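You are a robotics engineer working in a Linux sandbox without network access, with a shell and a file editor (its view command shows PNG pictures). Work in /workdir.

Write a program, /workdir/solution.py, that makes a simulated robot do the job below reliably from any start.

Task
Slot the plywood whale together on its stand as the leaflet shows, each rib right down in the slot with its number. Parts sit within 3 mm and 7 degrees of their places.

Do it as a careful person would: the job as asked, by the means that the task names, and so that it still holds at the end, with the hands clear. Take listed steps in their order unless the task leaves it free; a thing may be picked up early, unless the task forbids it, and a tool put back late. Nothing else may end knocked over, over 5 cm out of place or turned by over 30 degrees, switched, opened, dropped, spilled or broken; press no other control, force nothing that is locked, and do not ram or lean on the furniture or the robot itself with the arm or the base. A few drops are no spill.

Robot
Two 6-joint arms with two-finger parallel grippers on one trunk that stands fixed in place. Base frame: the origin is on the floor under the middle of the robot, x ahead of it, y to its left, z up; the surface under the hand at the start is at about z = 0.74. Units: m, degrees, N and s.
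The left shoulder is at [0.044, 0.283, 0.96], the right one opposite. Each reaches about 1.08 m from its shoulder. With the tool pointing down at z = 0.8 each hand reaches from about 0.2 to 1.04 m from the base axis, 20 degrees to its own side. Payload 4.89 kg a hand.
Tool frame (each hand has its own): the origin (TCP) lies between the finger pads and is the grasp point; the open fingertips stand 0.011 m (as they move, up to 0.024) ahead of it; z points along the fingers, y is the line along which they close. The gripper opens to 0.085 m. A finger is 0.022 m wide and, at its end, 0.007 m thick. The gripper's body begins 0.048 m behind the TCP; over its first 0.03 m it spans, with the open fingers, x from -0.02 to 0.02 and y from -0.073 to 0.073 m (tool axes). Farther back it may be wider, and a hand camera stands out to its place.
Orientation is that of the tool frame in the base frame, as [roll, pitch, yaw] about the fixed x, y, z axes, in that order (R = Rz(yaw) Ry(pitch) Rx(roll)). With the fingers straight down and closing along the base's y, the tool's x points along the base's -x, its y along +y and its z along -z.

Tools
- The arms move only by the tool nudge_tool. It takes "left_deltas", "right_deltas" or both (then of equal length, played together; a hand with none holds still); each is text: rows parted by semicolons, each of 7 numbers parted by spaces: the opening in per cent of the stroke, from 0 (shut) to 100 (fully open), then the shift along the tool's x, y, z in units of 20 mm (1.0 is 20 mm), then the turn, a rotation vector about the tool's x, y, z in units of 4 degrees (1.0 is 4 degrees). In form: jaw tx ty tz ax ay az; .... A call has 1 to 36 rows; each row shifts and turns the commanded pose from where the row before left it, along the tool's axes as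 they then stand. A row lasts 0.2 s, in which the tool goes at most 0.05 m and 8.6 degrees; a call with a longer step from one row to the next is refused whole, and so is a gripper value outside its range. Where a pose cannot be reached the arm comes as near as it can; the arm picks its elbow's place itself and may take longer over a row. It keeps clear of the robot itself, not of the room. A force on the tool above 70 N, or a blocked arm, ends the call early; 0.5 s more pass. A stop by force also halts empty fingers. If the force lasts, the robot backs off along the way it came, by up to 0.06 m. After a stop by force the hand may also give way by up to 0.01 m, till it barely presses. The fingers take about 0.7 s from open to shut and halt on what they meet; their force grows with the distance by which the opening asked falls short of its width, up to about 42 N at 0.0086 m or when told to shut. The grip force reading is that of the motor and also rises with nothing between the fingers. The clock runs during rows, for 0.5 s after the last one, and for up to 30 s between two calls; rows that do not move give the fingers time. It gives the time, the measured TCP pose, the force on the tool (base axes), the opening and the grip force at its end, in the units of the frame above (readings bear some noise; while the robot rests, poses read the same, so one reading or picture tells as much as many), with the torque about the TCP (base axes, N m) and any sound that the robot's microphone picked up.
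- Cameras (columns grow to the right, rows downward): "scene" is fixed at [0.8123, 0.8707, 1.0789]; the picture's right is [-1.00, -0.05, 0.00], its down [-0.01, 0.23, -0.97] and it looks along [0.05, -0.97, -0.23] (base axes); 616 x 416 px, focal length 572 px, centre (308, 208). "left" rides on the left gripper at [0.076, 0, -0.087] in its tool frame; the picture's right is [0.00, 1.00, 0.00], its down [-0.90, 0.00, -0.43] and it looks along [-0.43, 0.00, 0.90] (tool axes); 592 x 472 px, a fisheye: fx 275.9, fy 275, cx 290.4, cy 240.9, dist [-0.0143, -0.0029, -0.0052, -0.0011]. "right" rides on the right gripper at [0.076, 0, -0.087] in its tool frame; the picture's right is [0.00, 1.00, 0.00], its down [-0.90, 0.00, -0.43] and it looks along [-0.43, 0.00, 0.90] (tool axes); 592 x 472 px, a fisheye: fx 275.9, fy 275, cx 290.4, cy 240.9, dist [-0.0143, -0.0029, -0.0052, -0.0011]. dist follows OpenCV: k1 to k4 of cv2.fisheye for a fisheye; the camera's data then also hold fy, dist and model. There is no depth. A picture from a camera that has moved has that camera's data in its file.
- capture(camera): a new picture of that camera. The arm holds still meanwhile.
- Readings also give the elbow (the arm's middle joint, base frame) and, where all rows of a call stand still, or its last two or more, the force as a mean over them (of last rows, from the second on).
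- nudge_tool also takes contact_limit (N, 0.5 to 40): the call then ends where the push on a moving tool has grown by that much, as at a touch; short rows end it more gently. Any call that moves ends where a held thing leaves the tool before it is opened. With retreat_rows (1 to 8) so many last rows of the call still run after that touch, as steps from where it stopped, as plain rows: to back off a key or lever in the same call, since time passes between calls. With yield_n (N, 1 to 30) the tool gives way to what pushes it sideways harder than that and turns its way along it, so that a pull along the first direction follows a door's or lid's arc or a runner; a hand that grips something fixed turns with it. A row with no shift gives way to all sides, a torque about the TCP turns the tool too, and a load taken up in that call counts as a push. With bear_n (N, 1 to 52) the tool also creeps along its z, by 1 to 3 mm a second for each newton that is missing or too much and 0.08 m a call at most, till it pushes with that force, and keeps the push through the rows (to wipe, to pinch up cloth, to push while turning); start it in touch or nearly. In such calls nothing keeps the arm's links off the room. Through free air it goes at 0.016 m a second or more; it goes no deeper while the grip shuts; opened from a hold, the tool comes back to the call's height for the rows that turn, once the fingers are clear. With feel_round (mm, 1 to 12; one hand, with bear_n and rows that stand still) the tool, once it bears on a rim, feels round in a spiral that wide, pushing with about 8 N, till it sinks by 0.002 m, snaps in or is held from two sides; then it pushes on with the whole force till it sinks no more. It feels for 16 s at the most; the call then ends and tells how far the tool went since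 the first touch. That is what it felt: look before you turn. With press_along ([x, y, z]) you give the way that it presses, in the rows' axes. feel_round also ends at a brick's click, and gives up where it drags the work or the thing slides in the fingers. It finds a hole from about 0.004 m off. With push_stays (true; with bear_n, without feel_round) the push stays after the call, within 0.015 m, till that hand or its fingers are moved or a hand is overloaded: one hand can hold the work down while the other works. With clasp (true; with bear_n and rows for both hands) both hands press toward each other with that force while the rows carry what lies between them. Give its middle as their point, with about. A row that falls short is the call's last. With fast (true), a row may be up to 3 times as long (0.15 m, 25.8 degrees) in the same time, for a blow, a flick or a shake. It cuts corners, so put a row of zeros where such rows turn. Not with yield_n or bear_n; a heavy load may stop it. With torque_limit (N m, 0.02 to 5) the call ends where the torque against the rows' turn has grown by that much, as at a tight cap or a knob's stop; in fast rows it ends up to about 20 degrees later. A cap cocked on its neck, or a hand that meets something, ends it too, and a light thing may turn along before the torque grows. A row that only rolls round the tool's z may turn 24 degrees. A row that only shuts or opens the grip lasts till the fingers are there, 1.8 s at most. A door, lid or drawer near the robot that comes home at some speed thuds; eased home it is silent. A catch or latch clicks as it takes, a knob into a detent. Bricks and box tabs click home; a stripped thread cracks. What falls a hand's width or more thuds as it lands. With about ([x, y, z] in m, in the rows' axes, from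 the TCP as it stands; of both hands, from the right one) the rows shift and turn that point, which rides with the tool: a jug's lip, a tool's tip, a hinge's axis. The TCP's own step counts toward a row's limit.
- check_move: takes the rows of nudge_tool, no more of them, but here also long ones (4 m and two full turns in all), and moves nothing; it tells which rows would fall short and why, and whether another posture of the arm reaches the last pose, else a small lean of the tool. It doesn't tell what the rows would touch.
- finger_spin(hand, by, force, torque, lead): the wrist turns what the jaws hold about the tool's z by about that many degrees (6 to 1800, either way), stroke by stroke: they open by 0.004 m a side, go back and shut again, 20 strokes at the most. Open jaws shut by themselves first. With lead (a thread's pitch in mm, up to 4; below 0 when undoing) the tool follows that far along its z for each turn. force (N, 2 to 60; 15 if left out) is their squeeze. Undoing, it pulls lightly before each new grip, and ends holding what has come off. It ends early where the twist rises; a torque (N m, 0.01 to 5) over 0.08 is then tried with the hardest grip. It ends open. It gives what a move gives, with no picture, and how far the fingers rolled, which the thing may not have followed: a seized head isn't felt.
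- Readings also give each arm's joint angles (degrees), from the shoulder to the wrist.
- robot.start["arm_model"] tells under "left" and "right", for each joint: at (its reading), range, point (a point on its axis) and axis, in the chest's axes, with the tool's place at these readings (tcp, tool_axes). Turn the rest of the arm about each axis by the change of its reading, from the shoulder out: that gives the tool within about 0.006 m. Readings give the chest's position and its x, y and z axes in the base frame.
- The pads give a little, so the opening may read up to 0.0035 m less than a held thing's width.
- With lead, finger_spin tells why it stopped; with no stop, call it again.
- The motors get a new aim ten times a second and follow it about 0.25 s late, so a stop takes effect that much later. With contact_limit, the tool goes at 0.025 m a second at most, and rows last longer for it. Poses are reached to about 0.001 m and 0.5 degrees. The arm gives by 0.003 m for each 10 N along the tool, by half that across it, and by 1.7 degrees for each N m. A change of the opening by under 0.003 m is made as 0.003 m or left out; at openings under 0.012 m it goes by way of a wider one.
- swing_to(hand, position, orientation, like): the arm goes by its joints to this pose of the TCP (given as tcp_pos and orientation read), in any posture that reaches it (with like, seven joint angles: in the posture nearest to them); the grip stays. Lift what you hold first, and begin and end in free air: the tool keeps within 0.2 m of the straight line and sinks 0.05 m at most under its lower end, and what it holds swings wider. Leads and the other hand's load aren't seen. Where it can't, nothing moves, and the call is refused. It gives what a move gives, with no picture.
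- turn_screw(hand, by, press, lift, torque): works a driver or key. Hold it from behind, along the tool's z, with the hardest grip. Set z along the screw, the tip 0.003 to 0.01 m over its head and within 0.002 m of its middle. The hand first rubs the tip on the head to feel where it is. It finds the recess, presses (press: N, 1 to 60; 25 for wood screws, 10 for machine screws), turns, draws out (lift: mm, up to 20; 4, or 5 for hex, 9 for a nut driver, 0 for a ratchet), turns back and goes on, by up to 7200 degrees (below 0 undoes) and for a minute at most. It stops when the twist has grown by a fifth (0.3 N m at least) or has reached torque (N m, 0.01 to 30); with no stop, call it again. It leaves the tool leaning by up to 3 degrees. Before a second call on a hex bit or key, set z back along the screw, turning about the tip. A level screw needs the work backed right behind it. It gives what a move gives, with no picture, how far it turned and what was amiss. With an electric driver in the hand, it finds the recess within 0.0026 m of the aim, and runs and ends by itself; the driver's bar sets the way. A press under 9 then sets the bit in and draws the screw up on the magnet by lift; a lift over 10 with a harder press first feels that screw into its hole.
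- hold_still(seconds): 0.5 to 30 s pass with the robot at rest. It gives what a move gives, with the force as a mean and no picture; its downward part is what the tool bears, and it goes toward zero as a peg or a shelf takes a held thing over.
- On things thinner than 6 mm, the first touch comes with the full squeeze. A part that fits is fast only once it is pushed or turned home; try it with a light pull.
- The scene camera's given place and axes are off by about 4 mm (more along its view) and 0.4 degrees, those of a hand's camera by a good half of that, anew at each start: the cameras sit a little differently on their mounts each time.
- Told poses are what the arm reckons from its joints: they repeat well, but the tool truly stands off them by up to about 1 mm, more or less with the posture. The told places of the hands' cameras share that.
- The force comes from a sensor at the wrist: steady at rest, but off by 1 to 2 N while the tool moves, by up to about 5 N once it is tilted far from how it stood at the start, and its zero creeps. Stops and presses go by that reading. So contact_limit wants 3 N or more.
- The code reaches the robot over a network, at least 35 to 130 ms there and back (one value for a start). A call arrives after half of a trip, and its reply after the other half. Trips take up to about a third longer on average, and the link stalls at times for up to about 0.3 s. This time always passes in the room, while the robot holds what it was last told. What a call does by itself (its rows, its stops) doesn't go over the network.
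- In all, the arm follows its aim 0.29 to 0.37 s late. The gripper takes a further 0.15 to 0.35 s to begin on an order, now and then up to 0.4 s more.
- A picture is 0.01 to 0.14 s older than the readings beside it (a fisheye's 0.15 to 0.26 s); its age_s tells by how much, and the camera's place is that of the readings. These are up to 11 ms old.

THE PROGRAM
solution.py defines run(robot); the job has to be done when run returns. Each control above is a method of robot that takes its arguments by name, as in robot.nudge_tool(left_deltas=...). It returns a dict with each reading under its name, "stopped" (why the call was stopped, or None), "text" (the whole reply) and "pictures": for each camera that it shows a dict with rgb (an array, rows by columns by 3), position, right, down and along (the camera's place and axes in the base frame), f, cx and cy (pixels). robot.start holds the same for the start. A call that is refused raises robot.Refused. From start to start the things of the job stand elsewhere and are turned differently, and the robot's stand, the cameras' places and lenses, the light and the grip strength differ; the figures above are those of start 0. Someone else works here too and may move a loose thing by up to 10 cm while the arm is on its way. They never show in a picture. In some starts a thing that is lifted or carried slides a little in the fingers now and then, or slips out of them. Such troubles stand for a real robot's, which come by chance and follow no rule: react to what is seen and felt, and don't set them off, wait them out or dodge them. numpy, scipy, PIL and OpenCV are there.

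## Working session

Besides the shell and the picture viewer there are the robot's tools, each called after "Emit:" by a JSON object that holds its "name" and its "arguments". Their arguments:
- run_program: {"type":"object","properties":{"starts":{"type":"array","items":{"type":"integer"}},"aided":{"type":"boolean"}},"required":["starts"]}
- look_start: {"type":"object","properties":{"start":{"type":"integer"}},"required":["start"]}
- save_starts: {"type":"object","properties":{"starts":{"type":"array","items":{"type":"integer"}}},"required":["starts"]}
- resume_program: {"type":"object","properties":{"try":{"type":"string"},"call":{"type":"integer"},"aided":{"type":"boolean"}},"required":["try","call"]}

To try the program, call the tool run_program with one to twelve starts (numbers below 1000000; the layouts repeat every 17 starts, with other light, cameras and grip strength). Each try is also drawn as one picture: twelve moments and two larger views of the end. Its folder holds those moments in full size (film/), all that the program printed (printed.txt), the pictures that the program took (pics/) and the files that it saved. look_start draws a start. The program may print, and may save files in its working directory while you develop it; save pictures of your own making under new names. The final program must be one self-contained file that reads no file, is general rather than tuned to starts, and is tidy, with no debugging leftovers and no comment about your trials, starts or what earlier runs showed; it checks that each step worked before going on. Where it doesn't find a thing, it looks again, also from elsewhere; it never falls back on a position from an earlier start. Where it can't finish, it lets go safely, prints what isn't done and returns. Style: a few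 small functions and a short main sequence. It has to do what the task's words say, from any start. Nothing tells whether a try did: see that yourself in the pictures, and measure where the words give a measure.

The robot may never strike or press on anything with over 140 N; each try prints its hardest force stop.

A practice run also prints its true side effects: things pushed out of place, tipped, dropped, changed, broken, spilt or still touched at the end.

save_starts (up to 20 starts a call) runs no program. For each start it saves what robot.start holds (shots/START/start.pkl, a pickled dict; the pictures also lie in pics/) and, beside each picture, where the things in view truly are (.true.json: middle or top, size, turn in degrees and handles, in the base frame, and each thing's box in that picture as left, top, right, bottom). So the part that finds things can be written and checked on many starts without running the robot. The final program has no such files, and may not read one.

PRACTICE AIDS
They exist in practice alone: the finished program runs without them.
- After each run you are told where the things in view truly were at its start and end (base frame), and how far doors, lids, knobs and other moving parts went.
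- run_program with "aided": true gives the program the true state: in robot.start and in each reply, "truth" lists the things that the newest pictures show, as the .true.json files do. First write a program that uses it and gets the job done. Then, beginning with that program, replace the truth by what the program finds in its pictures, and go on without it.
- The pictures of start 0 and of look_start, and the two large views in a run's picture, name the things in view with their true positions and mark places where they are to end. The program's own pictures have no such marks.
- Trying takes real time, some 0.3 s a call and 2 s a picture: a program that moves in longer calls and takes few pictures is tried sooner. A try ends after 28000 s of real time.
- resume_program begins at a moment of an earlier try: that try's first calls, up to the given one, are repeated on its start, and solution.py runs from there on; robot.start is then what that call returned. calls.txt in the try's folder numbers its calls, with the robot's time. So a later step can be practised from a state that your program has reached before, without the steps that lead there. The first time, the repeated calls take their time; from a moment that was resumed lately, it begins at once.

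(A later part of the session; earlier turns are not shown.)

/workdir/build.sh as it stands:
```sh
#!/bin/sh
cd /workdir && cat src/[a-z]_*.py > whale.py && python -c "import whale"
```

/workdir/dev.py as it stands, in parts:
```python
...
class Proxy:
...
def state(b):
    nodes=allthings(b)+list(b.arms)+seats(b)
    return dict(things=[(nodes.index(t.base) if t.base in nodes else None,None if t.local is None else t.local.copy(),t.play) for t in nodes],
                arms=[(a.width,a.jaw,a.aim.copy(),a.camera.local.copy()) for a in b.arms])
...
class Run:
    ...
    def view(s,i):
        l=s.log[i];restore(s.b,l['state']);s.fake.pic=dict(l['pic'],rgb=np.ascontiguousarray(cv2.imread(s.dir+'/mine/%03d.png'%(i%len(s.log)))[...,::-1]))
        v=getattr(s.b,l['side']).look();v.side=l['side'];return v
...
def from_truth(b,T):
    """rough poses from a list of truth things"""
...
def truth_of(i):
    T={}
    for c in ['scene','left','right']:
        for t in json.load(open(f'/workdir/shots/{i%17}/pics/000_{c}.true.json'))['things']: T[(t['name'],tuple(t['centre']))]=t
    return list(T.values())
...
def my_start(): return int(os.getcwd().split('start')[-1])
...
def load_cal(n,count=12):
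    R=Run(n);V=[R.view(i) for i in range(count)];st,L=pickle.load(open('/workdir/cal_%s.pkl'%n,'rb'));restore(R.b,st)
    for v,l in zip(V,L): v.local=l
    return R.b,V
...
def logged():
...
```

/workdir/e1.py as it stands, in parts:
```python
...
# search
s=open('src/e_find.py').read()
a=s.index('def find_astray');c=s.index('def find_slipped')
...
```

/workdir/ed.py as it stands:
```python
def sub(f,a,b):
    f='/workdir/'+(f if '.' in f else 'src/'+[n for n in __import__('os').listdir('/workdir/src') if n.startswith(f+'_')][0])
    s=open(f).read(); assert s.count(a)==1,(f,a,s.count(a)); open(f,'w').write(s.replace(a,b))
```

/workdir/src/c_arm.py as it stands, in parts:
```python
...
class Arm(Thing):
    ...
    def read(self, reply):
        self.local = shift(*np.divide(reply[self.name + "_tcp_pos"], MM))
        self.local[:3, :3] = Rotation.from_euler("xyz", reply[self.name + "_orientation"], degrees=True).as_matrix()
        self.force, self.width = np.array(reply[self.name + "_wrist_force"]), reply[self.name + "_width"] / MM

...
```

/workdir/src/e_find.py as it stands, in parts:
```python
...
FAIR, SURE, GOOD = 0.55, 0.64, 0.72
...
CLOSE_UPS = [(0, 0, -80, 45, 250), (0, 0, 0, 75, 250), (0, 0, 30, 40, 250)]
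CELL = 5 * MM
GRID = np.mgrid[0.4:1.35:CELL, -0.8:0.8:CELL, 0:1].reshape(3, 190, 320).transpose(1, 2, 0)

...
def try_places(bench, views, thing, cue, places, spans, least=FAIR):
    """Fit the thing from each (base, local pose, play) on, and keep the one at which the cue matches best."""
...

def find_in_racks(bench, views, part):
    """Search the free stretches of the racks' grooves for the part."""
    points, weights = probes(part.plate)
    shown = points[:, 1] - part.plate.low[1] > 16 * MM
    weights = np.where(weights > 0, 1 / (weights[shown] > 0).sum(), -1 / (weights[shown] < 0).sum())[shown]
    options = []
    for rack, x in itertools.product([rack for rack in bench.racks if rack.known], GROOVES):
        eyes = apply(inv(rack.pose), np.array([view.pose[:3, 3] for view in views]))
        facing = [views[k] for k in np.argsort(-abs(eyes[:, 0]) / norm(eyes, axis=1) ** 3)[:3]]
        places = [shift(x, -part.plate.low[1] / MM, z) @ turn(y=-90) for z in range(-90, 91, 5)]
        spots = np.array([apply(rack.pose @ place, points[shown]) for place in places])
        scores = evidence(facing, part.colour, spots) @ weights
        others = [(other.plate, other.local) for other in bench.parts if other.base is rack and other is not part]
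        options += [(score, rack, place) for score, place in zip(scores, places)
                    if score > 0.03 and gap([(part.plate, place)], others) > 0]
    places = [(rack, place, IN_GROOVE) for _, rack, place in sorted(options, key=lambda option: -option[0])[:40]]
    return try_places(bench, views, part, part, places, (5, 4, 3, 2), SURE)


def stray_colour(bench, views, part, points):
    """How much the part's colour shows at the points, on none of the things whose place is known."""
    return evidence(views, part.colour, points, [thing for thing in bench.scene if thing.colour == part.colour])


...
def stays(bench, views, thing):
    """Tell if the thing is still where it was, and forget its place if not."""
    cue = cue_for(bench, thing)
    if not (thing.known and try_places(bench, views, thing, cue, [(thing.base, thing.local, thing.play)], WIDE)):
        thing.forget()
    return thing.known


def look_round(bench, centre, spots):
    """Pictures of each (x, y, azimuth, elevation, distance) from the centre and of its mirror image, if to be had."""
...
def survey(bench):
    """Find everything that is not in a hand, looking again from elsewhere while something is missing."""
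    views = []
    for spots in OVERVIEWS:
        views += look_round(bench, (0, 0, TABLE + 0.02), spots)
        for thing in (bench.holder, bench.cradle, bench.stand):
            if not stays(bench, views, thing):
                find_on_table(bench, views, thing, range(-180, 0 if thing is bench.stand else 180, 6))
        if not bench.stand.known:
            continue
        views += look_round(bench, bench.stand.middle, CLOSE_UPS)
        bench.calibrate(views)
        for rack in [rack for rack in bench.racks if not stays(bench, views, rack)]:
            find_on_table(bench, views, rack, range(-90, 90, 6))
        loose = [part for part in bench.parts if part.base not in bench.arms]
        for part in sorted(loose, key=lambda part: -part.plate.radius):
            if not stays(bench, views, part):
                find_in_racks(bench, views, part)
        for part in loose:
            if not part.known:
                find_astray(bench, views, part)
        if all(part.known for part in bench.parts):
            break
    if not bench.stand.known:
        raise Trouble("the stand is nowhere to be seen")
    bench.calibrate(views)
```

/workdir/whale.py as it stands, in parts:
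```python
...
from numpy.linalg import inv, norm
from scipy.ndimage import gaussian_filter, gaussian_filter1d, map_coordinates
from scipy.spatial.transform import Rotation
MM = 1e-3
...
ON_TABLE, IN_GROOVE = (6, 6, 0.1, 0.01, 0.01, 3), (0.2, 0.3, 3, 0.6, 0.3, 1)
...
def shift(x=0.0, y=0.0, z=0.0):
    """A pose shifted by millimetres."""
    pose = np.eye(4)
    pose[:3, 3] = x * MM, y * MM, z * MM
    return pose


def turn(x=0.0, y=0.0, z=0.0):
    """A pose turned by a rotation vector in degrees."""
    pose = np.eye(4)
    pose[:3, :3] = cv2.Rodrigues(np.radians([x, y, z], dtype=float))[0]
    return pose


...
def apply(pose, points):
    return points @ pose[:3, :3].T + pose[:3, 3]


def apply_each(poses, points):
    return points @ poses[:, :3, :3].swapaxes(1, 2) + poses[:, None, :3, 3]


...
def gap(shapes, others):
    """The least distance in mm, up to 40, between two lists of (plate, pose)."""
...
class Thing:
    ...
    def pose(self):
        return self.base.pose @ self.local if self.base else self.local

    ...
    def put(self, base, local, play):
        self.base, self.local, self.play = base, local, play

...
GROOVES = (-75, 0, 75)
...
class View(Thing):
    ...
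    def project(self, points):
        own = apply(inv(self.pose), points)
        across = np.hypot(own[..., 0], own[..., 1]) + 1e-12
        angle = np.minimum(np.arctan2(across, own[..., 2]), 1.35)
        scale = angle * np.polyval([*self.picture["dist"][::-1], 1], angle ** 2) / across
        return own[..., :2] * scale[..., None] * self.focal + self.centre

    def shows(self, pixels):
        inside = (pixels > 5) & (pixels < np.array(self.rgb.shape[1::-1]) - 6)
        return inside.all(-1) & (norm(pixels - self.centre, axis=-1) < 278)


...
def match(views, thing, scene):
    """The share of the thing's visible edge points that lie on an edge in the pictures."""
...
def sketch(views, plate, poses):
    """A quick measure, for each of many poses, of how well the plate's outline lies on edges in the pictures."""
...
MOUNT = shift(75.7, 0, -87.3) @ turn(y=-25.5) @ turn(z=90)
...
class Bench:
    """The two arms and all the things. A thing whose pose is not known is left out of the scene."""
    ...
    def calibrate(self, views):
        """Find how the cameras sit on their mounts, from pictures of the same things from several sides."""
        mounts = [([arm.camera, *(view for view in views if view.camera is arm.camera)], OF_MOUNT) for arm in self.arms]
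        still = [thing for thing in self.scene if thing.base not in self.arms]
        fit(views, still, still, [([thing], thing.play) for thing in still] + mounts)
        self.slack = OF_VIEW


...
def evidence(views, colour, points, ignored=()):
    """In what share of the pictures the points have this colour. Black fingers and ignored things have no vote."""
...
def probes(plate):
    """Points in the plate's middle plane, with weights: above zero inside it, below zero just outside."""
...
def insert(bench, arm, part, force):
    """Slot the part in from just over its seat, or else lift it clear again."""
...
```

```bash
cd /workdir && cat dev.py res.py drop.py rep.py ed.py
```

```text
"""development helpers: logging, truth, drawing"""
import sys,os,pickle,json,glob,time
sys.path.insert(0,'/workdir')
import whale as W
from whale import *
np.set_printoptions(precision=2,suppress=True,linewidth=200)
def dprint(*a):
    with open('dev.txt','a') as f: print(*a,file=f)
class Proxy:
    def __init__(s,robot):
        s._r=robot;s.start=robot.start;s.Refused=robot.Refused;s.raw=None;s.n=0;s.note(robot.start)
    def note(s,o):
        s.last=o;s.clock=o.get('clock',s.__dict__.get('clock',0))
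        if o.get('truth'): s.raw=o['truth']
    def __getattr__(s,k):
        f=getattr(s._r,k)
        def g(**kw):
            o=f(**kw);s.n+=1;s.note(o)
            if o.get('stopped') and 'contact_limit' not in kw: dprint('   #',s.n,k,'STOPPED',o['stopped'][:150])
            return o
        return g
def allthings(b): return [b.stand,*b.racks,b.holder,b.cradle,*b.parts]
def seats(b): return [p.seat for p in b.parts]
def state(b):
    nodes=allthings(b)+list(b.arms)+seats(b)
    return dict(things=[(nodes.index(t.base) if t.base in nodes else None,None if t.local is None else t.local.copy(),t.play) for t in nodes],
                arms=[(a.width,a.jaw,a.aim.copy(),a.camera.local.copy()) for a in b.arms])
def restore(b,st):
    nodes=allthings(b)+list(b.arms)+seats(b);b.slack=OF_VIEW
    for t,(k,l,*pl) in zip(nodes,st['things']): t.play=pl[0] if pl else t.play;t.base=None if k is None else nodes[k];t.local=None if l is None else l.copy()
    for a,(w,j,aim,m) in zip(b.arms,st['arms']): a.width,a.jaw,a.aim,a.camera.local=w,j,aim.copy(),m.copy()
LOG=[];B=[None]
def instrument():
    look=W.Arm.look;init=W.Bench.__init__
    def binit(s,robot): init(s,robot);B[0]=s
    def dlook(s):
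        v=look(s);r=s.robot;v.index=len(LOG)
        LOG.append(dict(side=s.name,call=r.n,pic={k:x for k,x in v.picture.items() if k!='rgb'},state=state(B[0]),truth=r.last.get('truth'),who=[f.name for f in __import__('traceback').extract_stack()[-5:-1]]))
        os.makedirs('mine',exist_ok=True);cv2.imwrite('mine/%03d.png'%v.index,v.picture['rgb'][...,::-1]);pickle.dump(LOG,open('log.pkl','wb'))
        return v
    W.Arm.look=dlook;W.Bench.__init__=binit
class Fake:
    start=pickle.load(open('/workdir/shots/0/start.pkl','rb'))
    def capture(s,camera): return {'pictures':{camera:s.pic}}
class Run:
    def __init__(s,d):
        s.dir=d if os.path.isdir(d) else sorted(glob.glob('/workdir/runs/%s*'%d))[-1]
        s.log=pickle.load(open(s.dir+'/log.pkl','rb'));s.fake=Fake();s.b=Bench(s.fake)
    def view(s,i):
        l=s.log[i];restore(s.b,l['state']);s.fake.pic=dict(l['pic'],rgb=np.ascontiguousarray(cv2.imread(s.dir+'/mine/%03d.png'%(i%len(s.log)))[...,::-1]))
        v=getattr(s.b,l['side']).look();v.side=l['side'];return v
def upright(x,y,z,yaw): return shift(x*1e3,y*1e3,z*1e3)@turn(z=yaw)@turn(x=90)
def from_truth(b,T):
    """rough poses from a list of truth things"""
    g=lambda n:[t for t in T if t['name']==n]
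    t=g('whale stand')[0];b.stand.local=shift(*np.multiply(t['centre'],1e3))@turn(z=t['yaw'])
    t=g('whale spine')[0];c=t['centre'];b.holder.local=upright(c[0],c[1],.746,t['yaw'])@shift(-78)@turn(y=90)
    b.spine.base=b.holder;b.spine.play=(.3,1,3,1,.3,1);b.spine.local=turn(y=-90)@shift(78-17.6,26.2)@turn(z=-3.5)
    t=g('tail fluke')[0]
    b.cradle.local=shift(t['centre'][0]*1e3,t['centre'][1]*1e3,740)@turn(z=t['yaw']-90)@shift(y=1.5)@turn(x=90)
    items=[(b.ribs[int(np.argmin([abs(t['size'][2]*1e3-h) for w,h in RIB_SIZES]))],t) for t in g('whale rib')]+[(b.spout,g('water spout')[0])]
    items+=list(zip(b.posts,sorted(g('forked post'),key=lambda t:-t['centre'][1])))
    for rack,ref,(gx,gy) in zip(b.racks,(b.ribs[3],b.ribs[2]),((0,-50),(0,49.5))):
        t=[t for p,t in items if p is ref][0];rack.local=upright(*t['centre'][:2],.746,t['yaw'])@shift(-gx,0,gy)
    for p,t in items:
        rack=min(b.racks,key=lambda r:norm(r.pose[:2,3]-t['centre'][:2]));q=apply(inv(rack.pose),np.array(t['centre']))*1e3
        p.base=rack;p.play=IN_GROOVE;p.local=shift(min(GROOVES,key=lambda x:abs(x-q[0])),-p.plate.low[1]*1e3,q[2])@turn(y=-90)
def truth_of(i):
    T={}
    for c in ['scene','left','right']:
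        for t in json.load(open(f'/workdir/shots/{i%17}/pics/000_{c}.true.json'))['things']: T[(t['name'],tuple(t['centre']))]=t
    return list(T.values())
def draw(v,things,scene,k=3,crop=True,hands=False,pad=30):
    im=cv2.resize(v.picture['rgb'][...,::-1],None,fx=k,fy=k,interpolation=cv2.INTER_CUBIC);A=[np.zeros((0,2))]
    dot=lambda p,c:cv2.circle(im,tuple(np.int32(((p+.5)*k-.5)*16)),16 if k>1.6 else 8,c,-1,shift=4)
    for t in things:
        _,px,nm,_=seen_edges(v,t,scene);off,w=edge_offsets(v,px,nm,3);A.append(px)
        for p,o,ww in zip(px,off,w): dot(p,(0,255,0) if abs(o)<.8 and ww>.3 else (0,0,255))
    if hands:
        for plate,pose in v.hands:
            for p in v.project(apply(pose,plate.points)): dot(p,(255,255,0))
    A=np.vstack(A)*k
    if crop and not len(A): return im[:40,:40].copy()
    if crop and len(A): lo=np.maximum(A.min(0)-pad,0).astype(int);hi=(A.max(0)+pad).astype(int);im=im[lo[1]:hi[1],lo[0]:hi[0]]
    return np.ascontiguousarray(im[::-1,::-1])
def sheet(ims,Wd=1900,name='/workdir/v/a.png'):
    rows=[];cur=[]
    for im in ims:
        if cur and sum(i.shape[1] for i in cur)+im.shape[1]>Wd: rows.append(cur);cur=[]
        cur.append(im)
    rows.append(cur);out=np.zeros((sum(max(i.shape[0] for i in r) for r in rows),max(sum(i.shape[1] for i in r) for r in rows),3),np.uint8);y=0
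    for r in rows:
        x=0
        for i in r: out[y:y+i.shape[0],x:x+i.shape[1]]=i;x+=i.shape[1]
        y+=max(i.shape[0] for i in r)
    cv2.imwrite(name,out)
def show(T): return str((T[:3,3]*1e3).round(1))+' yaw %.2f'%heading(T[:3,0])+' zrow '+str(np.degrees(np.arcsin(T[2,:3].clip(-1,1))).round(1))
def my_start(): return int(os.getcwd().split('start')[-1])
def shape_residuals(V,thing,scene,span=5):
    """local points, local outward direction, outward miss in mm, weight"""
    out=[]
    for v in V:
        P,px,nm,sl=seen_edges(v,thing,scene);m,w=edge_offsets(v,px,nm,span)
        out.append(np.c_[apply(inv(thing.pose),P)*1e3,sl@thing.pose[:3,:3]*1e-3,m,w])
    return np.vstack(out)
def load_cal(n,count=12):
    R=Run(n);V=[R.view(i) for i in range(count)];st,L=pickle.load(open('/workdir/cal_%s.pkl'%n,'rb'));restore(R.b,st)
    for v,l in zip(V,L): v.local=l
    return R.b,V
def resume_state(b,run,i):
    """the things as they were known at picture i of an earlier run; the arms as they are now"""
    log=pickle.load(open(sorted(glob.glob('/workdir/runs/%s*'%run))[-1]+'/log.pkl','rb'))
    now=[(a.local.copy(),a.width) for a in b.arms];restore(b,log[i]['state'])
    for a,(l,w) in zip(b.arms,now): a.local,a.aim,a.width=l,l.copy(),w
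def wrap(name,after=None,before=None,owner=W):
    f=getattr(owner,name)
    def g(*a,**k):
        pre=before(*a,**k) if before else None
        try: r=f(*a,**k)
        except Trouble as e:
            if after: after(pre,'TROUBLE %s'%e,*a,**k)
            raise
        if after: after(pre,r,*a,**k)
        return r
    setattr(owner,name,g)
def truth_near(b,t):
    T=b.left.robot.last.get('truth') or getattr(b.left.robot,'raw',None) or []
    key=dict(post='forked post',rib='whale rib',spine='whale spine',spout='water spout',fluke='tail fluke',stand='whale stand').get(t.name.split()[0])
    T=[x for x in T if x['name']==key and 'centre' in x]
    if not T or not t.known: return ''
    x=min(T,key=lambda x:norm(t.middle-x['centre']));return 'vs truth %s'%((t.middle-x['centre'])*1e3).round(0)
def logged():
    instrument();n=lambda:'#%d'%B[0].left.robot.n;f1=lambda v:' '.join('%.1f'%x for x in v)
    def conf(pre,r,b,views,things,*a,**k):
        t=things[0];d=np.r_[(t.local-pre)[:3,3]*1e3,Rotation.from_matrix((t.local@inv(pre))[:3,:3]).as_rotvec(degrees=True)]
        dprint('  confirm',n(),[v.index for v in views],*['%s %s'%(x.name,'/'.join('%.2f'%match([v],x,b.scene) for v in views)) for x in things],'moved',f1(d),r or '',
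               'SEAT '+f1(offset(W.seat_of(b,t),t.pose)) if t in b.parts and t.rides_on(b.stand) else '')
    wrap('confirm',conf,lambda b,views,things,*a,**k:things[0].local)
    wrap('choose_grip',lambda pre,r,b,p,final=True:r and dprint('  grip','' if final else 'PROVISIONAL','%s swing %s at %s lean %.0f spare %.0f width %.0f closing %.0f'%(r.arm.name,swing_and_yaw(p.pose@r.take).round(0),(r.hold[:3,3]*1e3).round(0),norm(offset(r.hold,r.take)[3:]),r.arm.spare_reach(p.pose@r.take),r.width,heading(r.hold[:3,1]))))
    wrap('find_slipped',lambda pre,r,b,v,p,s:r and dprint('  SLIPPED',f1(offset(pre,p.local))),lambda b,v,p,s:p.local)
    wrap('find_near',lambda pre,r,b,v,p,spot:dprint('  ASTRAY',p.name,spot,len(v),r,*([show(p.pose),'match %.2f'%match(v,p,b.scene),truth_near(b,p)] if r else [])))
    wrap('put_down',lambda pre,r,b,p,*a:dprint('  PUT_DOWN',n(),r or show(p.pose)))
    wrap('hold_out',lambda pre,r,b,p:dprint('  HOLD_OUT',n(),r,show(p.pose),swing_and_yaw(p.base.pose).round()))
    GW=[];sj=W.Arm.set_jaw
    def set_jaw(a,w): p=a.pose.copy();f=a.force.copy();sj(a,w);GW.append((w,a.width,p,f))
    W.Arm.set_jaw=set_jaw
    wrap('grasp',lambda pre,r,arm,pose,w:(r==True and w<10) or dprint('  GRASP','ok' if r==True else 'FAILED',n(),'want %.1f'%w,*(['got %.1f'%GW[0][1],'off',f1(offset(pose,GW[0][2])),'F',f1(GW[0][3])] if GW else ['not reached'])),lambda *a:GW.clear())
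    wrap('recover',None,lambda b,p,t:dprint('  RECOVER',n(),t))
    wrap('sweep',lambda pre,r,arm,p,seat,e:dprint('    SWEEP',n(),r or '',' '.join(SW)),lambda *a:SW.clear())
    wrap('fit_in',lambda pre,r,b,p:r and dprint('  GAVE UP',n(),r),lambda b,p:dprint(p.name,n(),'t=%.0f'%B[0].left.robot.clock,time.strftime('%H:%M:%S')))
    wrap('pick',lambda pre,r,b,p:dprint('  picked',n(),r or '%s F %s w %.1f'%(p.base.name,f1(p.base.force),p.base.width)))
    wrap('place',lambda pre,r,b,p:dprint('  placed',n(),r if isinstance(r,str) else '','stand',show(b.stand.pose)[:34]))
    wrap('push_home',lambda pre,r,b,p:dprint('  PUSH_HOME',n(),r))
    SW=[]
    wrap('bear_down',lambda pre,r,arm,f,*a,**k:SW.append(('|' if k.get('rest')==8 else '')+'%.1f'%height_over(B[0].fluke.seat.pose,B[0].fluke)) if f in (4,10) else dprint('    BEAR',f,n(),'went',f1((arm.pose-pre)[:3,3]*1e3),'F',f1(arm.force),'swing',f1(swing_and_yaw(arm.pose))),lambda arm,*a,**k:arm.pose.copy())
    wrap('inspect',lambda pre,r,b:dprint('inspect',n(),r if isinstance(r,str) else [p.name for p in r],*['\n   %s %s'%(p.name,f1(offset(W.seat_of(b,p),p.pose))) for p in b.parts]))
    wrap('lower',lambda pre,r,arm,p,seat,h:dprint('    lower',n(),f1(pre),'->',f1(offset(seat,p.pose)[:3]),'F',f1(arm.force),r),lambda arm,p,seat,h:offset(seat,p.pose))
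    wrap('survey',lambda pre,r,b,*a:dprint('survey',n(),r or '',[f1(offset(MOUNT,a.camera.local)) for a in b.arms],'missing',[t.name for t in allthings(b) if not t.known]))
    wrap('find_on_table',lambda pre,r,b,views,t,*a:dprint('  find',t.name,r,show(t.pose)[:34] if t.known else '',truth_near(b,W.cue_for(b,t))))
    mv=W.Arm.move;trace=[]
    def move(a,*g,**k):
        r=mv(a,*g,**k);trace.append((a.pose[2,3],a.force.copy()));return r
    W.Arm.move=move
    wrap('press',lambda pre,r,arm,depth,*a,**k:dprint('    press',n(),' '.join('%.1f:%.0f'%((z-pre)*1e3+depth,f[2]) for z,f in trace),'side %.0f'%max(norm(f[:2]) for z,f in trace)),lambda arm,*a,**k:trace.clear() or arm.pose[2,3])
import sys; sys.path.insert(0,'/workdir')
import dev,whale as W
from dev import *
def at(robot,run,call):
    dev.logged();r=Proxy(robot);b=W.Bench(r);L=pickle.load(open(sorted(glob.glob('/workdir/runs/%s*'%run))[-1]+'/log.pkl','rb'))
    resume_state(b,run,max(i for i,l in enumerate(L) if l['call']<=call));return b
def finish(b,parts,look=False):
    try:
        for p in parts: W.fit_in(b,p)
        if look: W.inspect(b)
    except Trouble as e: print('Stopped',e)
    print('clock',b.left.robot.clock,'calls',b.left.robot.n)
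"""full run in which some parts are let fall on purpose, to practise the recovery"""
import sys; sys.path.insert(0,'/workdir')
import dev,whale as W
from dev import *
def forced(names,rng):
    carry=W.carry;done=set()
    def c(b,arm,p):
        if p.name in names and p.name not in done:
            done.add(p.name);move=arm.move
            def m(*way,**k):
                del arm.move
                poses=[q for a,c in zip([arm.aim,*way],way) for q in between(a,c)]
                n=int(rng.integers(2,max(3,min(13,len(poses)))));move(*poses[:n]) if False else [move(*[w for w in way if any(near(w,q,.1,.1) for q in poses[:n])],poses[n-1])]
                dprint('  DROP',p.name,'row',n,'of',len(poses),(p.middle*1e3).round())
                w=arm.width;arm.set_jaw(min(w+10,STROKE));arm.set_jaw(0)
                raise Dropped('let fall')
            arm.move=m
        return carry(b,arm,p)
    W.carry=c
def go(robot,names):
    dev.logged();r=Proxy(robot);forced(names,np.random.default_rng(my_start()))
    b=W.Bench(r);W.survey(b);W.pair_posts(b)
    last=max(i for i,p in enumerate(b.parts) if p.name in names)
    for i,p in enumerate(b.parts[:last+1]):
        if i>2 and p.name not in names and not(p is b.ribs[2] and 'fluke' in names or p is b.ribs[8] and 'spout' in names): continue
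        try: W.fit_in(b,p)
        except Trouble as e:
            print('Stopped',e)
            for a in b.arms:
                with contextlib.suppress(Trouble): W.withdraw(b,a)
            if i<3: break
    print('not seated',[p.name for p in b.parts if p.name in names and not is_seated(b,p)])
import sys,glob,re
for d in sorted(sum([glob.glob('runs/%s*'%a) for a in sys.argv[1:]],[])):
    print('==',d);cur=''
    for l in open(d+'/dev.txt'):
        m=re.match(r'^(post \d|rib \d+|spine|spout|fluke) #',l)
        if m: cur=m[1]
        if re.search(r'RECOVER|ASTRAY|SLIPPED|GAVE|PUSH|HOLD_OUT|FAILED|SWEEP|DROP|^survey.*(TROUBLE|missing \[.+\])|^inspect.*\[.+\]|STOPPED(?!.*sank and)',l): print('  ',cur,'|',l.strip()[:int(__import__('os').environ.get('W',150))])
def sub(f,a,b):
    f='/workdir/'+(f if '.' in f else 'src/'+[n for n in __import__('os').listdir('/workdir/src') if n.startswith(f+'_')][0])
    s=open(f).read(); assert s.count(a)==1,(f,a,s.count(a)); open(f,'w').write(s.replace(a,b))
```

```bash
cd /workdir && time timeout 500 python t12.py 045_start116
```

```text
045_start116 [('post 1', '0', '0.87'), ('post 2', '1', '0.83'), ('spine', '0', '0.78'), ('rib 1', '1', '0.86'), ('rib 2', '0', '0.81'), ('rib 3', '0', '0.86'), ('rib 4', '0', '0.85'), ('rib 5', '1', '0.84'), ('rib 6', '0', '0.84'), ('rib 7', '0', '0.83'), ('rib 8', '714', '0.67'), ('rib 9', '658', '0.68'), ('rib 10', 'missing', ''), ('spout', '1', '0.86'), ('fluke', '1', '0.82')] worst match 0.67
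[ 713.9 -200.3  746. ] yaw -1.01 zrow [-0. 90. -0.] 0.92801404
[745.4 410.1 746. ] yaw -1.37 zrow [-0. 90.  0.] 0.83431506
[array([-3.29,  4.58,  4.81,  0.03, -0.03,  0.52]), array([-0.42,  0.93,  0.91,  0.07, -0.28,  0.1 ])]
real	0m28.083s
user	0m43.079s
sys	0m0.305s
```

View /workdir/v/a.png

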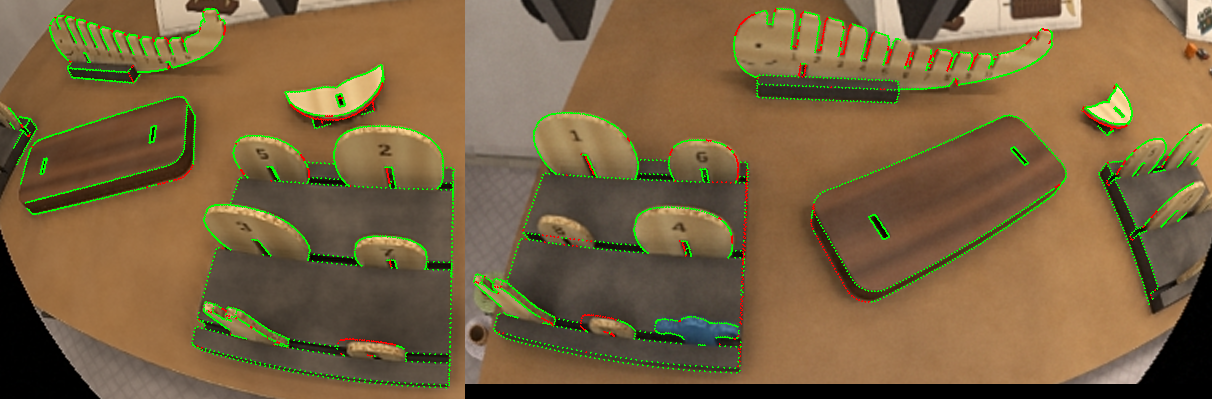

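```bash
cd /workdir && ls runs | tr '\n' ' ' | cut -c1-3000; cat > t13.py <<'EOF'
"""cache: calibrated first survey, with parts at their true places"""
from dev import *
def build(n):
    R=Run(n);V=[R.view(i) for i in range(12)]
    b=Bench(R.fake)
    from_truth(b,truth_of(int(R.dir.split('start')[-1])))
    for v in V: v.camera=getattr(b,v.side).camera;v.local=MOUNT.copy()
    for k in range(2):
        b.calibrate(V)
    print(n,' '.join('%.2f'%match(V,p,b.scene) for p in b.parts),flush=True)
    pickle.dump((state(b),[v.local for v in V]),open('/workdir/cal_%s.pkl'%n,'wb'))
if __name__=='__main__':
    for n in sys.argv[1:]: build(n)
EOF
export OMP_NUM_THREADS=1 OPENBLAS_NUM_THREADS=1
L=$(ls runs | grep -E '^(038|039|040|041|042|043|044|045)_' | awk -F_ '!s[$2]++'); echo $L
echo $L | tr ' ' '\n' | timeout 550 xargs -P2 -n4 python t13.py
```

```text
002_start7 003_start0 004_start1 005_start1 006_start1 007_start1 008_start0 009_start0 010_start0 011_start0 012_start3 013_start3 014_start18 014_start19 014_start20 014_start21 014_start22 014_start23 014_start24 014_start25 015_start32 016_start32 017_start32 018_start32 019_start32 020_start32 021_start32 022_start32 023_start32 024_start32 025_start32 026_start28 026_start38 027_start38 028_start36 028_start45 028_start46 028_start55 029_start32 029_start46 030_start46 031_start46 032_start46 033_start32 034_start32 035_start55 036_start45 037_start45 038_start100 038_start101 038_start102 038_start103 038_start105 038_start107 038_start108 038_start109 039_start108 040_start108 041_start101 042_start110 042_start111 042_start112 042_start113 043_start113 044_start130 045_start114 045_start115 045_start116 045_start117 045_start118 045_start119 045_start120 045_start121 045_start123 045_start130 
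038_start100 038_start101 038_start102 038_start103 038_start105 038_start107 038_start108 038_start109 042_start110 042_start111 042_start112 042_start113 044_start130 045_start114 045_start115 045_start116 045_start117 045_start118 045_start119 045_start120 045_start121 045_start123
038_start100 0.78 0.81 0.82 0.80 0.80 0.87 0.90 0.81 0.85 0.88 0.86 0.79 0.86 0.81 0.81
038_start105 0.77 0.80 0.81 0.73 0.79 0.84 0.88 0.79 0.78 0.80 0.79 0.76 0.92 0.85 0.81
038_start107 0.88 0.76 0.85 0.87 0.84 0.92 0.91 0.84 0.89 0.76 0.89 0.95 0.95 0.86 0.82
038_start101 0.75 0.77 0.81 0.78 0.78 0.85 0.91 0.83 0.87 0.82 0.85 0.76 0.89 0.86 0.83
038_start108 0.72 0.77 0.82 0.83 0.75 0.80 0.92 0.80 0.88 0.70 0.85 0.81 0.79 0.79 0.79
038_start102 0.78 0.65 0.81 0.82 0.76 0.87 0.85 0.89 0.87 0.77 0.77 0.70 0.80 0.81 0.80
038_start103 0.80 0.70 0.82 0.84 0.77 0.81 0.87 0.77 0.88 0.72 0.71 0.74 0.83 0.81 0.73
038_start109 0.75 0.82 0.82 0.76 0.86 0.83 0.87 0.80 0.86 0.77 0.83 0.71 0.87 0.82 0.76
042_start110 0.69 0.80 0.80 0.83 0.79 0.86 0.88 0.79 0.79 0.78 0.74 0.80 0.87 0.77 0.79
045_start117 0.81 0.80 0.83 0.80 0.80 0.89 0.91 0.81 0.85 0.83 0.85 0.79 0.89 0.87 0.81
042_start111 0.80 0.80 0.84 0.83 0.82 0.85 0.87 0.81 0.86 0.80 0.83 0.76 0.74 0.74 0.79
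045_start118 0.74 0.80 0.82 0.81 0.81 0.88 0.90 0.84 0.82 0.83 0.82 0.81 0.91 0.85 0.84
042_start112 0.74 0.77 0.84 0.86 0.80 0.86 0.86 0.80 0.86 0.87 0.85 0.85 0.85 0.80 0.82
045_start119 0.79 0.67 0.82 0.84 0.78 0.86 0.83 0.87 0.87 0.77 0.79 0.72 0.84 0.83 0.79
045_start120 0.85 0.74 0.82 0.85 0.84 0.88 0.89 0.84 0.85 0.79 0.78 0.73 0.89 0.81 0.81
042_start113 0.75 0.75 0.79 0.81 0.79 0.85 0.88 0.73 0.86 0.81 0.87 0.86 0.88 0.82 0.76
045_start121 0.80 0.76 0.80 0.78 0.75 0.88 0.88 0.87 0.83 0.82 0.79 0.70 0.81 0.82 0.75
045_start123 0.81 0.81 0.83 0.80 0.76 0.80 0.92 0.80 0.82 0.78 0.85 0.78 0.85 0.83 0.82Traceback (most recent call last):
  File "/workdir/t13.py", line 13, in <module>
    for n in sys.argv[1:]: build(n)
                           ~~~~~^^^
  File "/workdir/t13.py", line 4, in build
    R=Run(n);V=[R.view(i) for i in range(12)]
  File "/workdir/dev.py", line 48, in __init__
    s.log=pickle.load(open(s.dir+'/log.pkl','rb'));s.fake=Fake();s.b=Bench(s.fake)
                      ~~~~^^^^^^^^^^^^^^^^^^^^^^^
FileNotFoundError: [Errno 2] No such file or directory: '/workdir/runs/044_start130/log.pkl'
```

```bash
cd /workdir && export OMP_NUM_THREADS=1 OPENBLAS_NUM_THREADS=1
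timeout 200 python t13.py 045_start114 045_start115 045_start116 045_start130
cat > t14.py <<'EOF'
from dev import *
def test(n):
    b,V=load_cal(n)
    parts=sorted([p for p in b.parts if p.base in b.racks],key=lambda p:-p.plate.radius)
    true={p:(p.base,p.local.copy()) for p in parts}
    for p in parts: p.local=None
    out=collections.defaultdict(list)
    for part in parts:
        points, weights = probes(part.plate)
        shown = points[:, 1] - part.plate.low[1] > 16 * MM
        weights = np.where(weights > 0, 1 / (weights[shown] > 0).sum(), -1 / (weights[shown] < 0).sum())[shown]
        S=collections.defaultdict(list);good=[]
        for rack,x in itertools.product(b.racks,GROOVES):
            eyes = apply(inv(rack.pose), np.array([view.pose[:3, 3] for view in V]))
            facing = [V[k] for k in np.argsort(-abs(eyes[:, 0]) / norm(eyes, axis=1) ** 3)[:3]]
            others = [(o.plate, o.local) for o in b.parts if o.base is rack and o.known]
            places = np.array([pl for z in range(-90, 91, 2) if gap([(part.plate, pl:=shift(x, -part.plate.low[1] / MM, z) @ turn(y=-90))], others) > 0])
            if not len(places): continue
            poses=rack.pose@places
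            spots=apply_each(poses,points[shown])
            c3=evidence(facing,part.colour,spots)@weights;ca=evidence(V,part.colour,spots)@weights
            sh=[v for v in V if v.shows(v.project(rack.middle))]
            s3=sketch(facing,part.plate,poses);sa=sketch(sh,part.plate,poses)
            for k,v in dict(c3=c3,ca=ca,s3=s3,sa=sa,sac=sa+.3*ca,sac2=sa+.15*ca,s3c=s3+.3*c3).items(): S[k]+=list(v)
            good+=[any(rack is true[q][0] and norm((pl-true[q][1])[:3,3])<3.1*MM for q in ([q for q in b.posts] if part in b.posts else [part])) for pl in places]
        good=np.array(good)
        for k,v in S.items(): out[k].append(int((np.array(v)>np.array(v)[good].max()).sum()))
        part.put(*true[part],IN_GROOVE)
    print(n,' | '.join('%s %s'%(k,' '.join('%d'%x for x in v)) for k,v in out.items()),flush=True)
for n in sys.argv[1:]: test(n)
EOF
ls cal_0[34]*_start*.pkl | sed 's/cal_//;s/.pkl//' | timeout 380 xargs -P2 -n4 python t14.py
```

```text
045_start114 0.76 0.77 0.80 0.79 0.79 0.90 0.90 0.85 0.86 0.76 0.85 0.77 0.90 0.83 0.81
045_start115 0.74 0.76 0.82 0.80 0.75 0.85 0.89 0.82 0.87 0.81 0.90 0.67 0.83 0.82 0.82
045_start116 0.86 0.90 0.79 0.87 0.82 0.87 0.86 0.85 0.84 0.84 0.84 0.97 0.95 0.89 0.82
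045_start130 0.78 0.80 0.79 0.78 0.79 0.83 0.84 0.79 0.87 0.83 0.88 0.72 0.93 0.81 0.75
038_start100 c3 0 7 0 7 0 0 0 0 0 4 4 7 0 | ca 1 11 42 17 8 3 62 0 0 24 0 12 0 | s3 34 0 0 2 0 0 0 0 0 0 2 4 9 | sa 0 0 0 0 0 31 31 0 0 0 0 35 0 | sac 0 0 0 0 0 0 18 0 0 0 0 28 0 | sac2 0 0 0 0 0 15 19 0 0 0 0 30 0 | s3c 0 0 0 5 0 0 0 0 0 0 0 0 0
038_start105 c3 0 91 5 4 0 0 39 0 0 52 0 20 0 | ca 4 0 14 20 7 11 11 0 0 14 11 7 6 | s3 0 141 0 0 0 0 0 0 0 13 2 44 5 | sa 0 0 0 0 0 0 0 0 0 0 0 24 0 | sac 0 0 0 0 0 0 0 0 0 0 0 12 0 | sac2 0 0 0 0 0 0 0 0 0 0 0 15 0 | s3c 0 85 0 0 0 0 0 0 0 47 0 44 0
038_start107 c3 0 2 6 5 6 0 0 0 0 12 0 5 0 | ca 0 2 51 53 8 25 31 0 0 20 0 0 0 | s3 3 7 0 0 2 0 0 0 0 0 1 0 0 | sa 0 0 0 0 0 0 0 0 0 0 0 0 6 | sac 0 0 0 0 1 0 0 0 0 0 0 0 1 | sac2 0 0 0 0 0 0 0 0 0 0 0 0 2 | s3c 0 0 0 0 1 0 0 0 0 0 0 0 0
038_start101 c3 0 5 4 6 0 0 0 0 0 3 6 6 0 | ca 0 1 34 21 8 17 59 0 0 9 0 11 0 | s3 2 0 0 0 0 0 0 0 0 0 0 0 0 | sa 0 0 0 0 0 0 0 0 0 0 0 0 4 | sac 0 0 0 0 0 0 0 0 0 0 0 0 0 | sac2 0 0 0 0 0 0 0 0 0 0 0 0 0 | s3c 0 0 0 0 0 0 0 0 0 0 4 0 0
038_start108 c3 0 3 7 0 30 0 0 0 0 5 12 3 0 | ca 2 1 36 57 5 4 4 3 7 6 22 6 0 | s3 0 145 32 0 5 51 53 0 0 33 0 3 4 | sa 0 55 0 0 0 0 0 0 0 25 0 34 0 | sac 0 11 0 0 0 0 0 0 0 9 0 13 0 | sac2 0 13 0 0 0 0 0 0 0 13 0 20 0 | s3c 0 24 9 0 9 0 0 0 0 8 0 0 0
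038_start102 c3 0 0 7 6 5 0 0 0 0 19 3 7 0 | ca 0 80 244 62 23 9 108 0 0 64 2 8 0 | s3 0 71 53 0 0 47 47 0 0 21 0 26 0 | sa 3 0 0 0 0 9 9 0 7 0 0 25 0 | sac 0 0 0 0 0 42 42 0 0 0 0 12 0 | sac2 0 0 0 0 0 27 27 0 0 0 0 17 0 | s3c 0 1 8 0 0 0 0 0 0 14 0 9 0
038_start109 c3 0 0 12 7 0 0 0 17 0 10 3 6 0 | ca 0 1 24 13 3 6 16 0 0 23 16 13 1 | s3 0 8 0 0 0 0 0 0 0 0 0 0 4 | sa 0 0 0 0 0 0 0 0 0 0 0 0 0 | sac 0 0 0 0 0 0 0 0 0 0 0 0 0 | sac2 0 0 0 0 0 0 0 0 0 0 0 0 0 | s3c 0 1 0 0 0 0 0 0 0 0 0 0 0
038_start103 c3 9 5 4 8 6 1 1 1 0 17 12 4 1 | ca 0 57 145 56 28 29 97 0 0 48 0 9 0 | s3 7 6 0 0 0 0 0 0 0 0 0 0 0 | sa 0 0 3 0 0 114 114 0 13 0 0 35 12 | sac 0 11 14 0 0 72 101 0 0 13 0 19 0 | sac2 0 3 9 0 0 99 108 0 5 5 0 27 8 | s3c 0 0 0 2 0 0 0 0 0 1 2 0 0
042_start110 c3 5 2 4 7 2 0 0 0 0 6 5 6 0 | ca 3 0 23 29 5 2 2 0 5 7 0 12 0 | s3 19 0 0 0 0 0 0 0 0 0 6 1 24 | sa 0 0 0 0 0 0 0 0 0 0 0 36 7 | sac 0 0 0 0 0 0 0 0 0 0 0 20 0 | sac2 0 0 0 0 0 0 0 0 0 0 0 26 0 | s3c 0 0 0 0 0 0 0 0 0 0 3 0 0
045_start114 c3 0 0 8 0 4 0 0 0 0 16 0 10 0 | ca 0 65 214 15 28 3 126 0 0 67 7 24 0 | s3 0 149 94 0 5 0 56 0 0 32 0 29 0 | sa 0 0 0 0 0 0 0 0 0 0 0 0 0 | sac 0 0 0 0 0 0 0 0 0 0 0 8 0 | sac2 0 0 0 0 0 0 0 0 0 0 0 0 0 | s3c 0 13 25 0 6 0 15 0 0 11 0 12 0
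042_start111 c3 0 12 6 11 7 0 0 0 0 6 5 5 0 | ca 17 3 9 50 0 49 56 5 2 5 20 6 0 | s3 0 56 5 0 1 31 31 0 0 11 0 4 5 | sa 0 0 0 0 0 0 0 0 0 0 0 32 0 | sac 0 0 0 0 0 0 0 0 0 0 0 16 0 | sac2 0 0 0 0 0 0 0 0 0 0 0 28 0 | s3c 0 21 7 0 3 0 0 0 0 0 0 1 0
045_start115 c3 0 23 3 6 0 0 0 0 0 4 6 6 0 | ca 0 9 50 23 7 4 64 0 0 33 7 11 0 | s3 0 69 0 0 0 15 15 0 0 0 0 1 2 | sa 0 0 0 0 0 0 10 0 0 0 0 51 0 | sac 0 0 0 0 0 0 1 0 0 0 0 28 0 | sac2 0 0 0 0 0 0 0 0 0 0 0 34 0 | s3c 0 29 0 0 0 0 0 0 0 0 0 0 0
042_start112 c3 0 0 5 10 6 0 0 0 0 4 8 2 0 | ca 1 0 39 32 5 7 7 0 5 20 15 10 0 | s3 0 126 102 0 68 53 56 0 0 40 0 3 8 | sa 0 6 0 0 0 0 0 0 0 2 0 6 0 | sac 0 1 0 0 0 0 0 0 0 7 0 8 0 | sac2 0 2 0 0 0 0 0 0 0 2 0 7 0 | s3c 0 27 20 0 12 0 0 0 0 10 0 0 0
045_start116 c3 0 0 7 6 5 45 43 0 0 6 8 5 0 | ca 4 3 39 61 8 66 139 0 5 18 0 0 3 | s3 0 0 0 0 0 0 0 0 0 0 0 0 0 | sa 0 0 0 0 0 0 0 0 0 0 0 30 4 | sac 0 0 0 0 0 5 5 0 0 3 0 14 0 | sac2 0 0 0 0 0 0 0 0 0 0 0 23 0 | s3c 0 0 1 0 0 0 0 0 0 0 0 0 0
042_start113 c3 1 0 11 6 0 0 0 9 0 6 3 7 0 | ca 1 7 31 18 6 3 98 0 0 12 2 11 3 | s3 1 18 0 0 0 18 30 0 0 1 0 0 0 | sa 0 0 0 0 0 0 0 0 0 0 0 0 1 | sac 0 0 0 0 0 0 0 0 0 0 0 6 0 | sac2 0 0 0 0 0 0 0 0 0 0 0 0 0 | s3c 0 0 0 0 0 0 0 0 0 0 0 5 0
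045_start117 c3 0 6 0 7 0 0 0 0 0 4 5 6 0 | ca 0 4 36 19 8 8 52 0 1 14 0 10 0 | s3 50 0 0 5 0 0 0 0 0 0 0 0 9 | sa 0 0 0 0 0 28 36 0 0 0 0 35 1 | sac 0 0 0 0 0 0 5 0 0 0 0 26 0 | sac2 0 0 0 0 0 4 15 0 0 0 0 33 0 | s3c 0 0 0 6 0 0 0 0 0 0 0 0 0
045_start118 c3 0 5 4 6 0 0 0 0 0 3 5 6 0 | ca 1 1 34 19 8 29 62 0 0 8 3 11 0 | s3 1 0 0 0 0 0 0 0 0 0 0 0 0 | sa 0 0 0 0 0 0 0 0 0 0 0 0 5 | sac 0 0 0 0 0 0 0 0 0 0 0 0 0 | sac2 0 0 0 0 0 0 0 0 0 0 0 0 0 | s3c 0 0 0 0 0 0 0 0 0 0 0 0 0
045_start123 c3 0 0 1 19 6 0 0 0 0 7 9 6 1 | ca 0 1 31 23 5 7 7 0 0 9 3 10 0 | s3 0 227 11 0 0 26 28 0 0 43 0 28 0 | sa 0 0 0 0 0 10 10 0 0 0 0 35 0 | sac 0 0 0 0 0 0 0 0 0 2 0 20 0 | sac2 0 0 0 0 0 0 0 0 0 0 0 30 0 | s3c 0 11 4 0 0 0 0 0 0 8 0 10 0
045_start119 c3 0 2 7 6 4 0 0 0 0 19 1 6 0 | ca 0 78 229 63 22 11 102 0 0 62 0 8 0 | s3 0 119 71 0 0 78 85 0 0 32 0 29 0 | sa 0 0 0 0 0 6 6 0 10 0 0 31 0 | sac 0 0 0 0 0 38 38 0 0 0 0 17 0 | sac2 0 0 0 0 0 20 20 0 0 0 0 21 0 | s3c 0 6 9 0 0 1 2 0 0 25 0 20 0
045_start130 c3 3 0 11 6 0 0 0 7 0 14 0 8 0 | ca 0 4 35 20 6 4 83 0 0 19 1 11 1 | s3 0 1 0 0 0 10 10 0 0 0 0 0 0 | sa 0 0 0 0 0 0 0 0 0 0 0 3 0 | sac 0 0 0 0 0 0 0 0 0 0 0 4 0 | sac2 0 0 0 0 0 0 0 0 0 0 0 0 0 | s3c 0 0 0 0 0 0 0 0 0 0 0 1 0
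045_start120 c3 0 2 5 6 5 0 0 1 0 18 0 8 0 | ca 0 50 157 53 28 25 53 0 0 46 0 8 0 | s3 1 4 0 0 0 0 0 0 0 0 0 0 0 | sa 0 0 0 0 0 107 107 0 12 5 0 35 13 | sac 0 6 9 0 0 74 74 0 0 17 0 18 1 | sac2 0 0 6 0 0 94 94 0 0 10 0 22 8 | s3c 0 0 0 0 0 0 0 0 0 0 0 0 0
045_start121 c3 6 0 0 15 0 0 0 0 0 0 4 6 0 | ca 1 13 52 23 9 44 84 0 0 20 0 12 0 | s3 163 0 0 9 0 0 0 0 27 0 4 2 10 | sa 0 4 0 0 0 0 0 0 0 0 0 37 0 | sac 0 0 0 0 0 0 0 0 0 0 0 24 0 | sac2 0 0 0 0 0 0 0 0 0 0 0 28 0 | s3c 27 0 0 8 0 0 0 0 0 0 0 0 0
```

```bash
cd /workdir && cp -r src old/c7 && python - <<'EOF'
from ed import sub
s=open('src/e_find.py').read()
a=s.index('def find_in_racks');b=s.index('def stray_colour')
s=s[:a]+'''def groove_places(bench, fronts, part):
    """Places in the free stretches of the racks' grooves, the likeliest first by pictures of the racks' fronts."""
    points, weights = probes(part.plate)
    shown = points[:, 1] - part.plate.low[1] > 16 * MM
    weights = np.where(weights > 0, 1 / (weights[shown] > 0).sum(), -1 / (weights[shown] < 0).sum())[shown]
    options = []
    for (rack, views), x in itertools.product(fronts.items(), GROOVES):
        places = np.array([shift(x, -part.plate.low[1] / MM, z) @ turn(y=-90) for z in range(-90, 91, 2)])
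        colour = evidence(views, part.colour, apply_each(rack.pose @ places, points[shown])) @ weights
        scores = sketch(views, part.plate, rack.pose @ places) + 0.3 * colour
        others = [(other.plate, other.local) for other in bench.scene if other.base is rack]
        options += [(scores[k], rack, places[k]) for k in np.flatnonzero(scores == maximum_filter1d(scores, 5))
                    if gap([(part.plate, places[k])], others) > 0]
    return [(rack, place, IN_GROOVE) for _, rack, place in sorted(options, key=lambda option: -option[0])]


def find_in_racks(bench, views, parts):
    """Search the racks for the parts. The plain matches come first, lest a rib be taken for the next in size."""
    fronts = {rack: look_round(bench, rack.middle, RACK_VIEWS) for rack in bench.racks if rack.known}
    fronts = {rack: pictures for rack, pictures in fronts.items() if pictures}
    views += itertools.chain(*fronts.values())
    for least, part in itertools.product((GOOD, SURE), sorted(parts, key=lambda part: -part.plate.radius)):
        if not part.known:
            try_places(bench, views, part, part, groove_places(bench, fronts, part)[:12], (5, 4, 3, 2), least)


'''+s[b:]
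open('src/e_find.py','w').write(s)
sub('e','''        loose = [part for part in bench.parts if part.base not in bench.arms]
        for part in sorted(loose, key=lambda part: -part.plate.radius):
            if not stays(bench, views, part):
                find_in_racks(bench, views, part)
        for part in loose:
''','''        missing = [part for part in bench.parts if part.base not in bench.arms and not stays(bench, views, part)]
        if missing:
            find_in_racks(bench, views, missing)
        for part in missing:
''')
sub('e','''CELL = 5 * MM
''','''RACK_VIEWS = [(0, 0, -15, 48, 310)]
CELL = 5 * MM
''')
sub('a','gaussian_filter1d, map_coordinates','gaussian_filter1d, map_coordinates, maximum_filter1d')
EOF
./build.sh
cat > solution.py <<'EOF'
import sys; sys.path.insert(0,'/workdir')
import dev,whale as W
from dev import *
def run(robot):
    logged();r=Proxy(robot);b=W.Bench(r);t0=time.time()
    W.survey(b)
    t=Bench(r);from_truth(t,truth_of(my_start()))
    print('calls',r.n,'real %.0f'%(time.time()-t0),'errors',[('%.0f'%(min(norm(p.middle-q.middle) for q in t.parts if q.name==p.name or 'post' in q.name and 'post' in p.name)*1e3) if p.known else 'missing') for p in b.parts])
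EOF
W=170 python rep.py 038 045 | grep -v SWEEP | head -60
```

```text
== runs/038_start100
   rib 2 | SLIPPED -0.7 -11.2 -0.0 -0.2 -0.2 -10.6
   spout | SLIPPED -0.8 -10.4 -0.0 0.5 -0.3 -0.9
== runs/038_start101
   rib 4 | SLIPPED -12.3 -21.5 0.1 0.7 -0.7 -0.1
   rib 4 | RECOVER #211 it has slid in the fingers
   rib 4 | HOLD_OUT #214 [700.1 120.1 931.5] yaw 30.12 zrow [-0.1 89.9  0.1] [ 0. -0. 31.]
   rib 4 | RECOVER #226 the right arm did not get there: fell short
   rib 4 | RECOVER #228 the right arm did not get there: fell short
   rib 4 | RECOVER #230 the right arm did not get there: fell short
   rib 4 | RECOVER #232 the right arm did not get there: fell short
   rib 4 | RECOVER #234 the right arm did not get there: fell short
   rib 4 | RECOVER #236 the right arm did not get there: fell short
   rib 4 | RECOVER #238 the right arm did not get there: fell short
   rib 4 | RECOVER #240 the right arm did not get there: fell short
   rib 4 | RECOVER #242 the right arm did not get there: fell short
   rib 4 | GAVE UP #243 TROUBLE the rib 4 could not be fitted
== runs/038_start102
   rib 7 | # 287 nudge_tool STOPPED stopped in row 8 (right hand): the held thing left the tool; the commanded pose is now the measured one
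   rib 7 | RECOVER #287 the right arm did not get there: stopped in row 8 (right hand): the held thing left the tool; the commanded pose is now the measured one
   rib 7 | ASTRAY rib 7 True [ 810.3 -394.3  766.5] yaw -93.66 zrow [ 0.  -5.9 84.1] match 0.78 vs truth [ 0. -1.  3.]
   rib 7 | survey #314  ['-0.2 0.7 3.8 0.3 0.2 0.4', '1.2 1.4 -0.0 0.0 0.0 0.2'] missing ['holder']
   rib 7 | HOLD_OUT #324 [ 700.7 -120.5  930.7] yaw -29.91 zrow [ 0.3 59.9 30.1] [ 52. -30.  54.]
== runs/038_start103
   rib 2 | SLIPPED -11.1 -19.0 0.3 -0.8 0.3 -1.9
   rib 2 | RECOVER #155 it has slid in the fingers
   rib 2 | HOLD_OUT #158 [ 701.5 -119.8  930.3] yaw 149.79 zrow [ 0.2 89.7 -0.2] [  0.  -1. 150.]
   rib 3 | PUSH_HOME #233 True
   rib 5 | RECOVER #276 it has been moved
== runs/038_start105
   rib 7 | # 296 nudge_tool STOPPED stopped in row 13 (right hand): the held thing left the tool; the commanded pose is now the measured one
   rib 7 | RECOVER #296 the right arm did not get there: stopped in row 13 (right hand): the held thing left the tool; the commanded pose is now the measured one
   rib 7 | ASTRAY rib 7 False
   rib 7 | ASTRAY rib 7 False
   rib 7 | survey #349  ['-2.3 -0.2 1.0 -0.1 0.1 0.2', '1.2 1.6 4.1 -0.2 0.1 0.1'] missing ['holder', 'rib 7']
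   rib 7 | GAVE UP #349 TROUBLE the rib 7 is nowhere to be seen
== runs/038_start107
== runs/038_start108
   fluke | # 450 nudge_tool STOPPED stopped in row 7 (right hand): the held thing left the tool; the commanded pose is now the measured one
   fluke | RECOVER #457 the fluke is not where it was
   fluke | ASTRAY fluke False
   fluke | ASTRAY fluke True [ 984.7 -232.7  803.8] yaw 13.96 zrow [ 38.6 -51.4  -0.1] match 0.74 vs truth [ 1.  0. -0.]
   fluke | RECOVER #517 there is no place to put it down
   fluke | RECOVER #518 there is no place to put it down
   fluke | RECOVER #519 there is no place to put it down
   fluke | RECOVER #520 there is no place to put it down
   fluke | RECOVER #521 there is no place to put it down
   fluke | RECOVER #522 there is no place to put it down
   fluke | RECOVER #523 there is no place to put it down
   fluke | RECOVER #524 there is no place to put it down
   fluke | RECOVER #525 there is no place to put it down
   fluke | GAVE UP #526 TROUBLE the fluke could not be fitted
== runs/038_start109
   rib 8 | RECOVER #362 it has slid in the fingers
   rib 8 | HOLD_OUT #365 [698.8 119.8 929.9] yaw 29.99 zrow [ 0.  89.7 -0.3] [  -0.   -0. -149.]
== runs/045_start114
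== runs/045_start115
== runs/045_start116
    | ASTRAY post 1 [ 0.79 -0.13  0.8 ] 6 False
    | ASTRAY post 1 [1.09 0.06 0.78] 4 False
```

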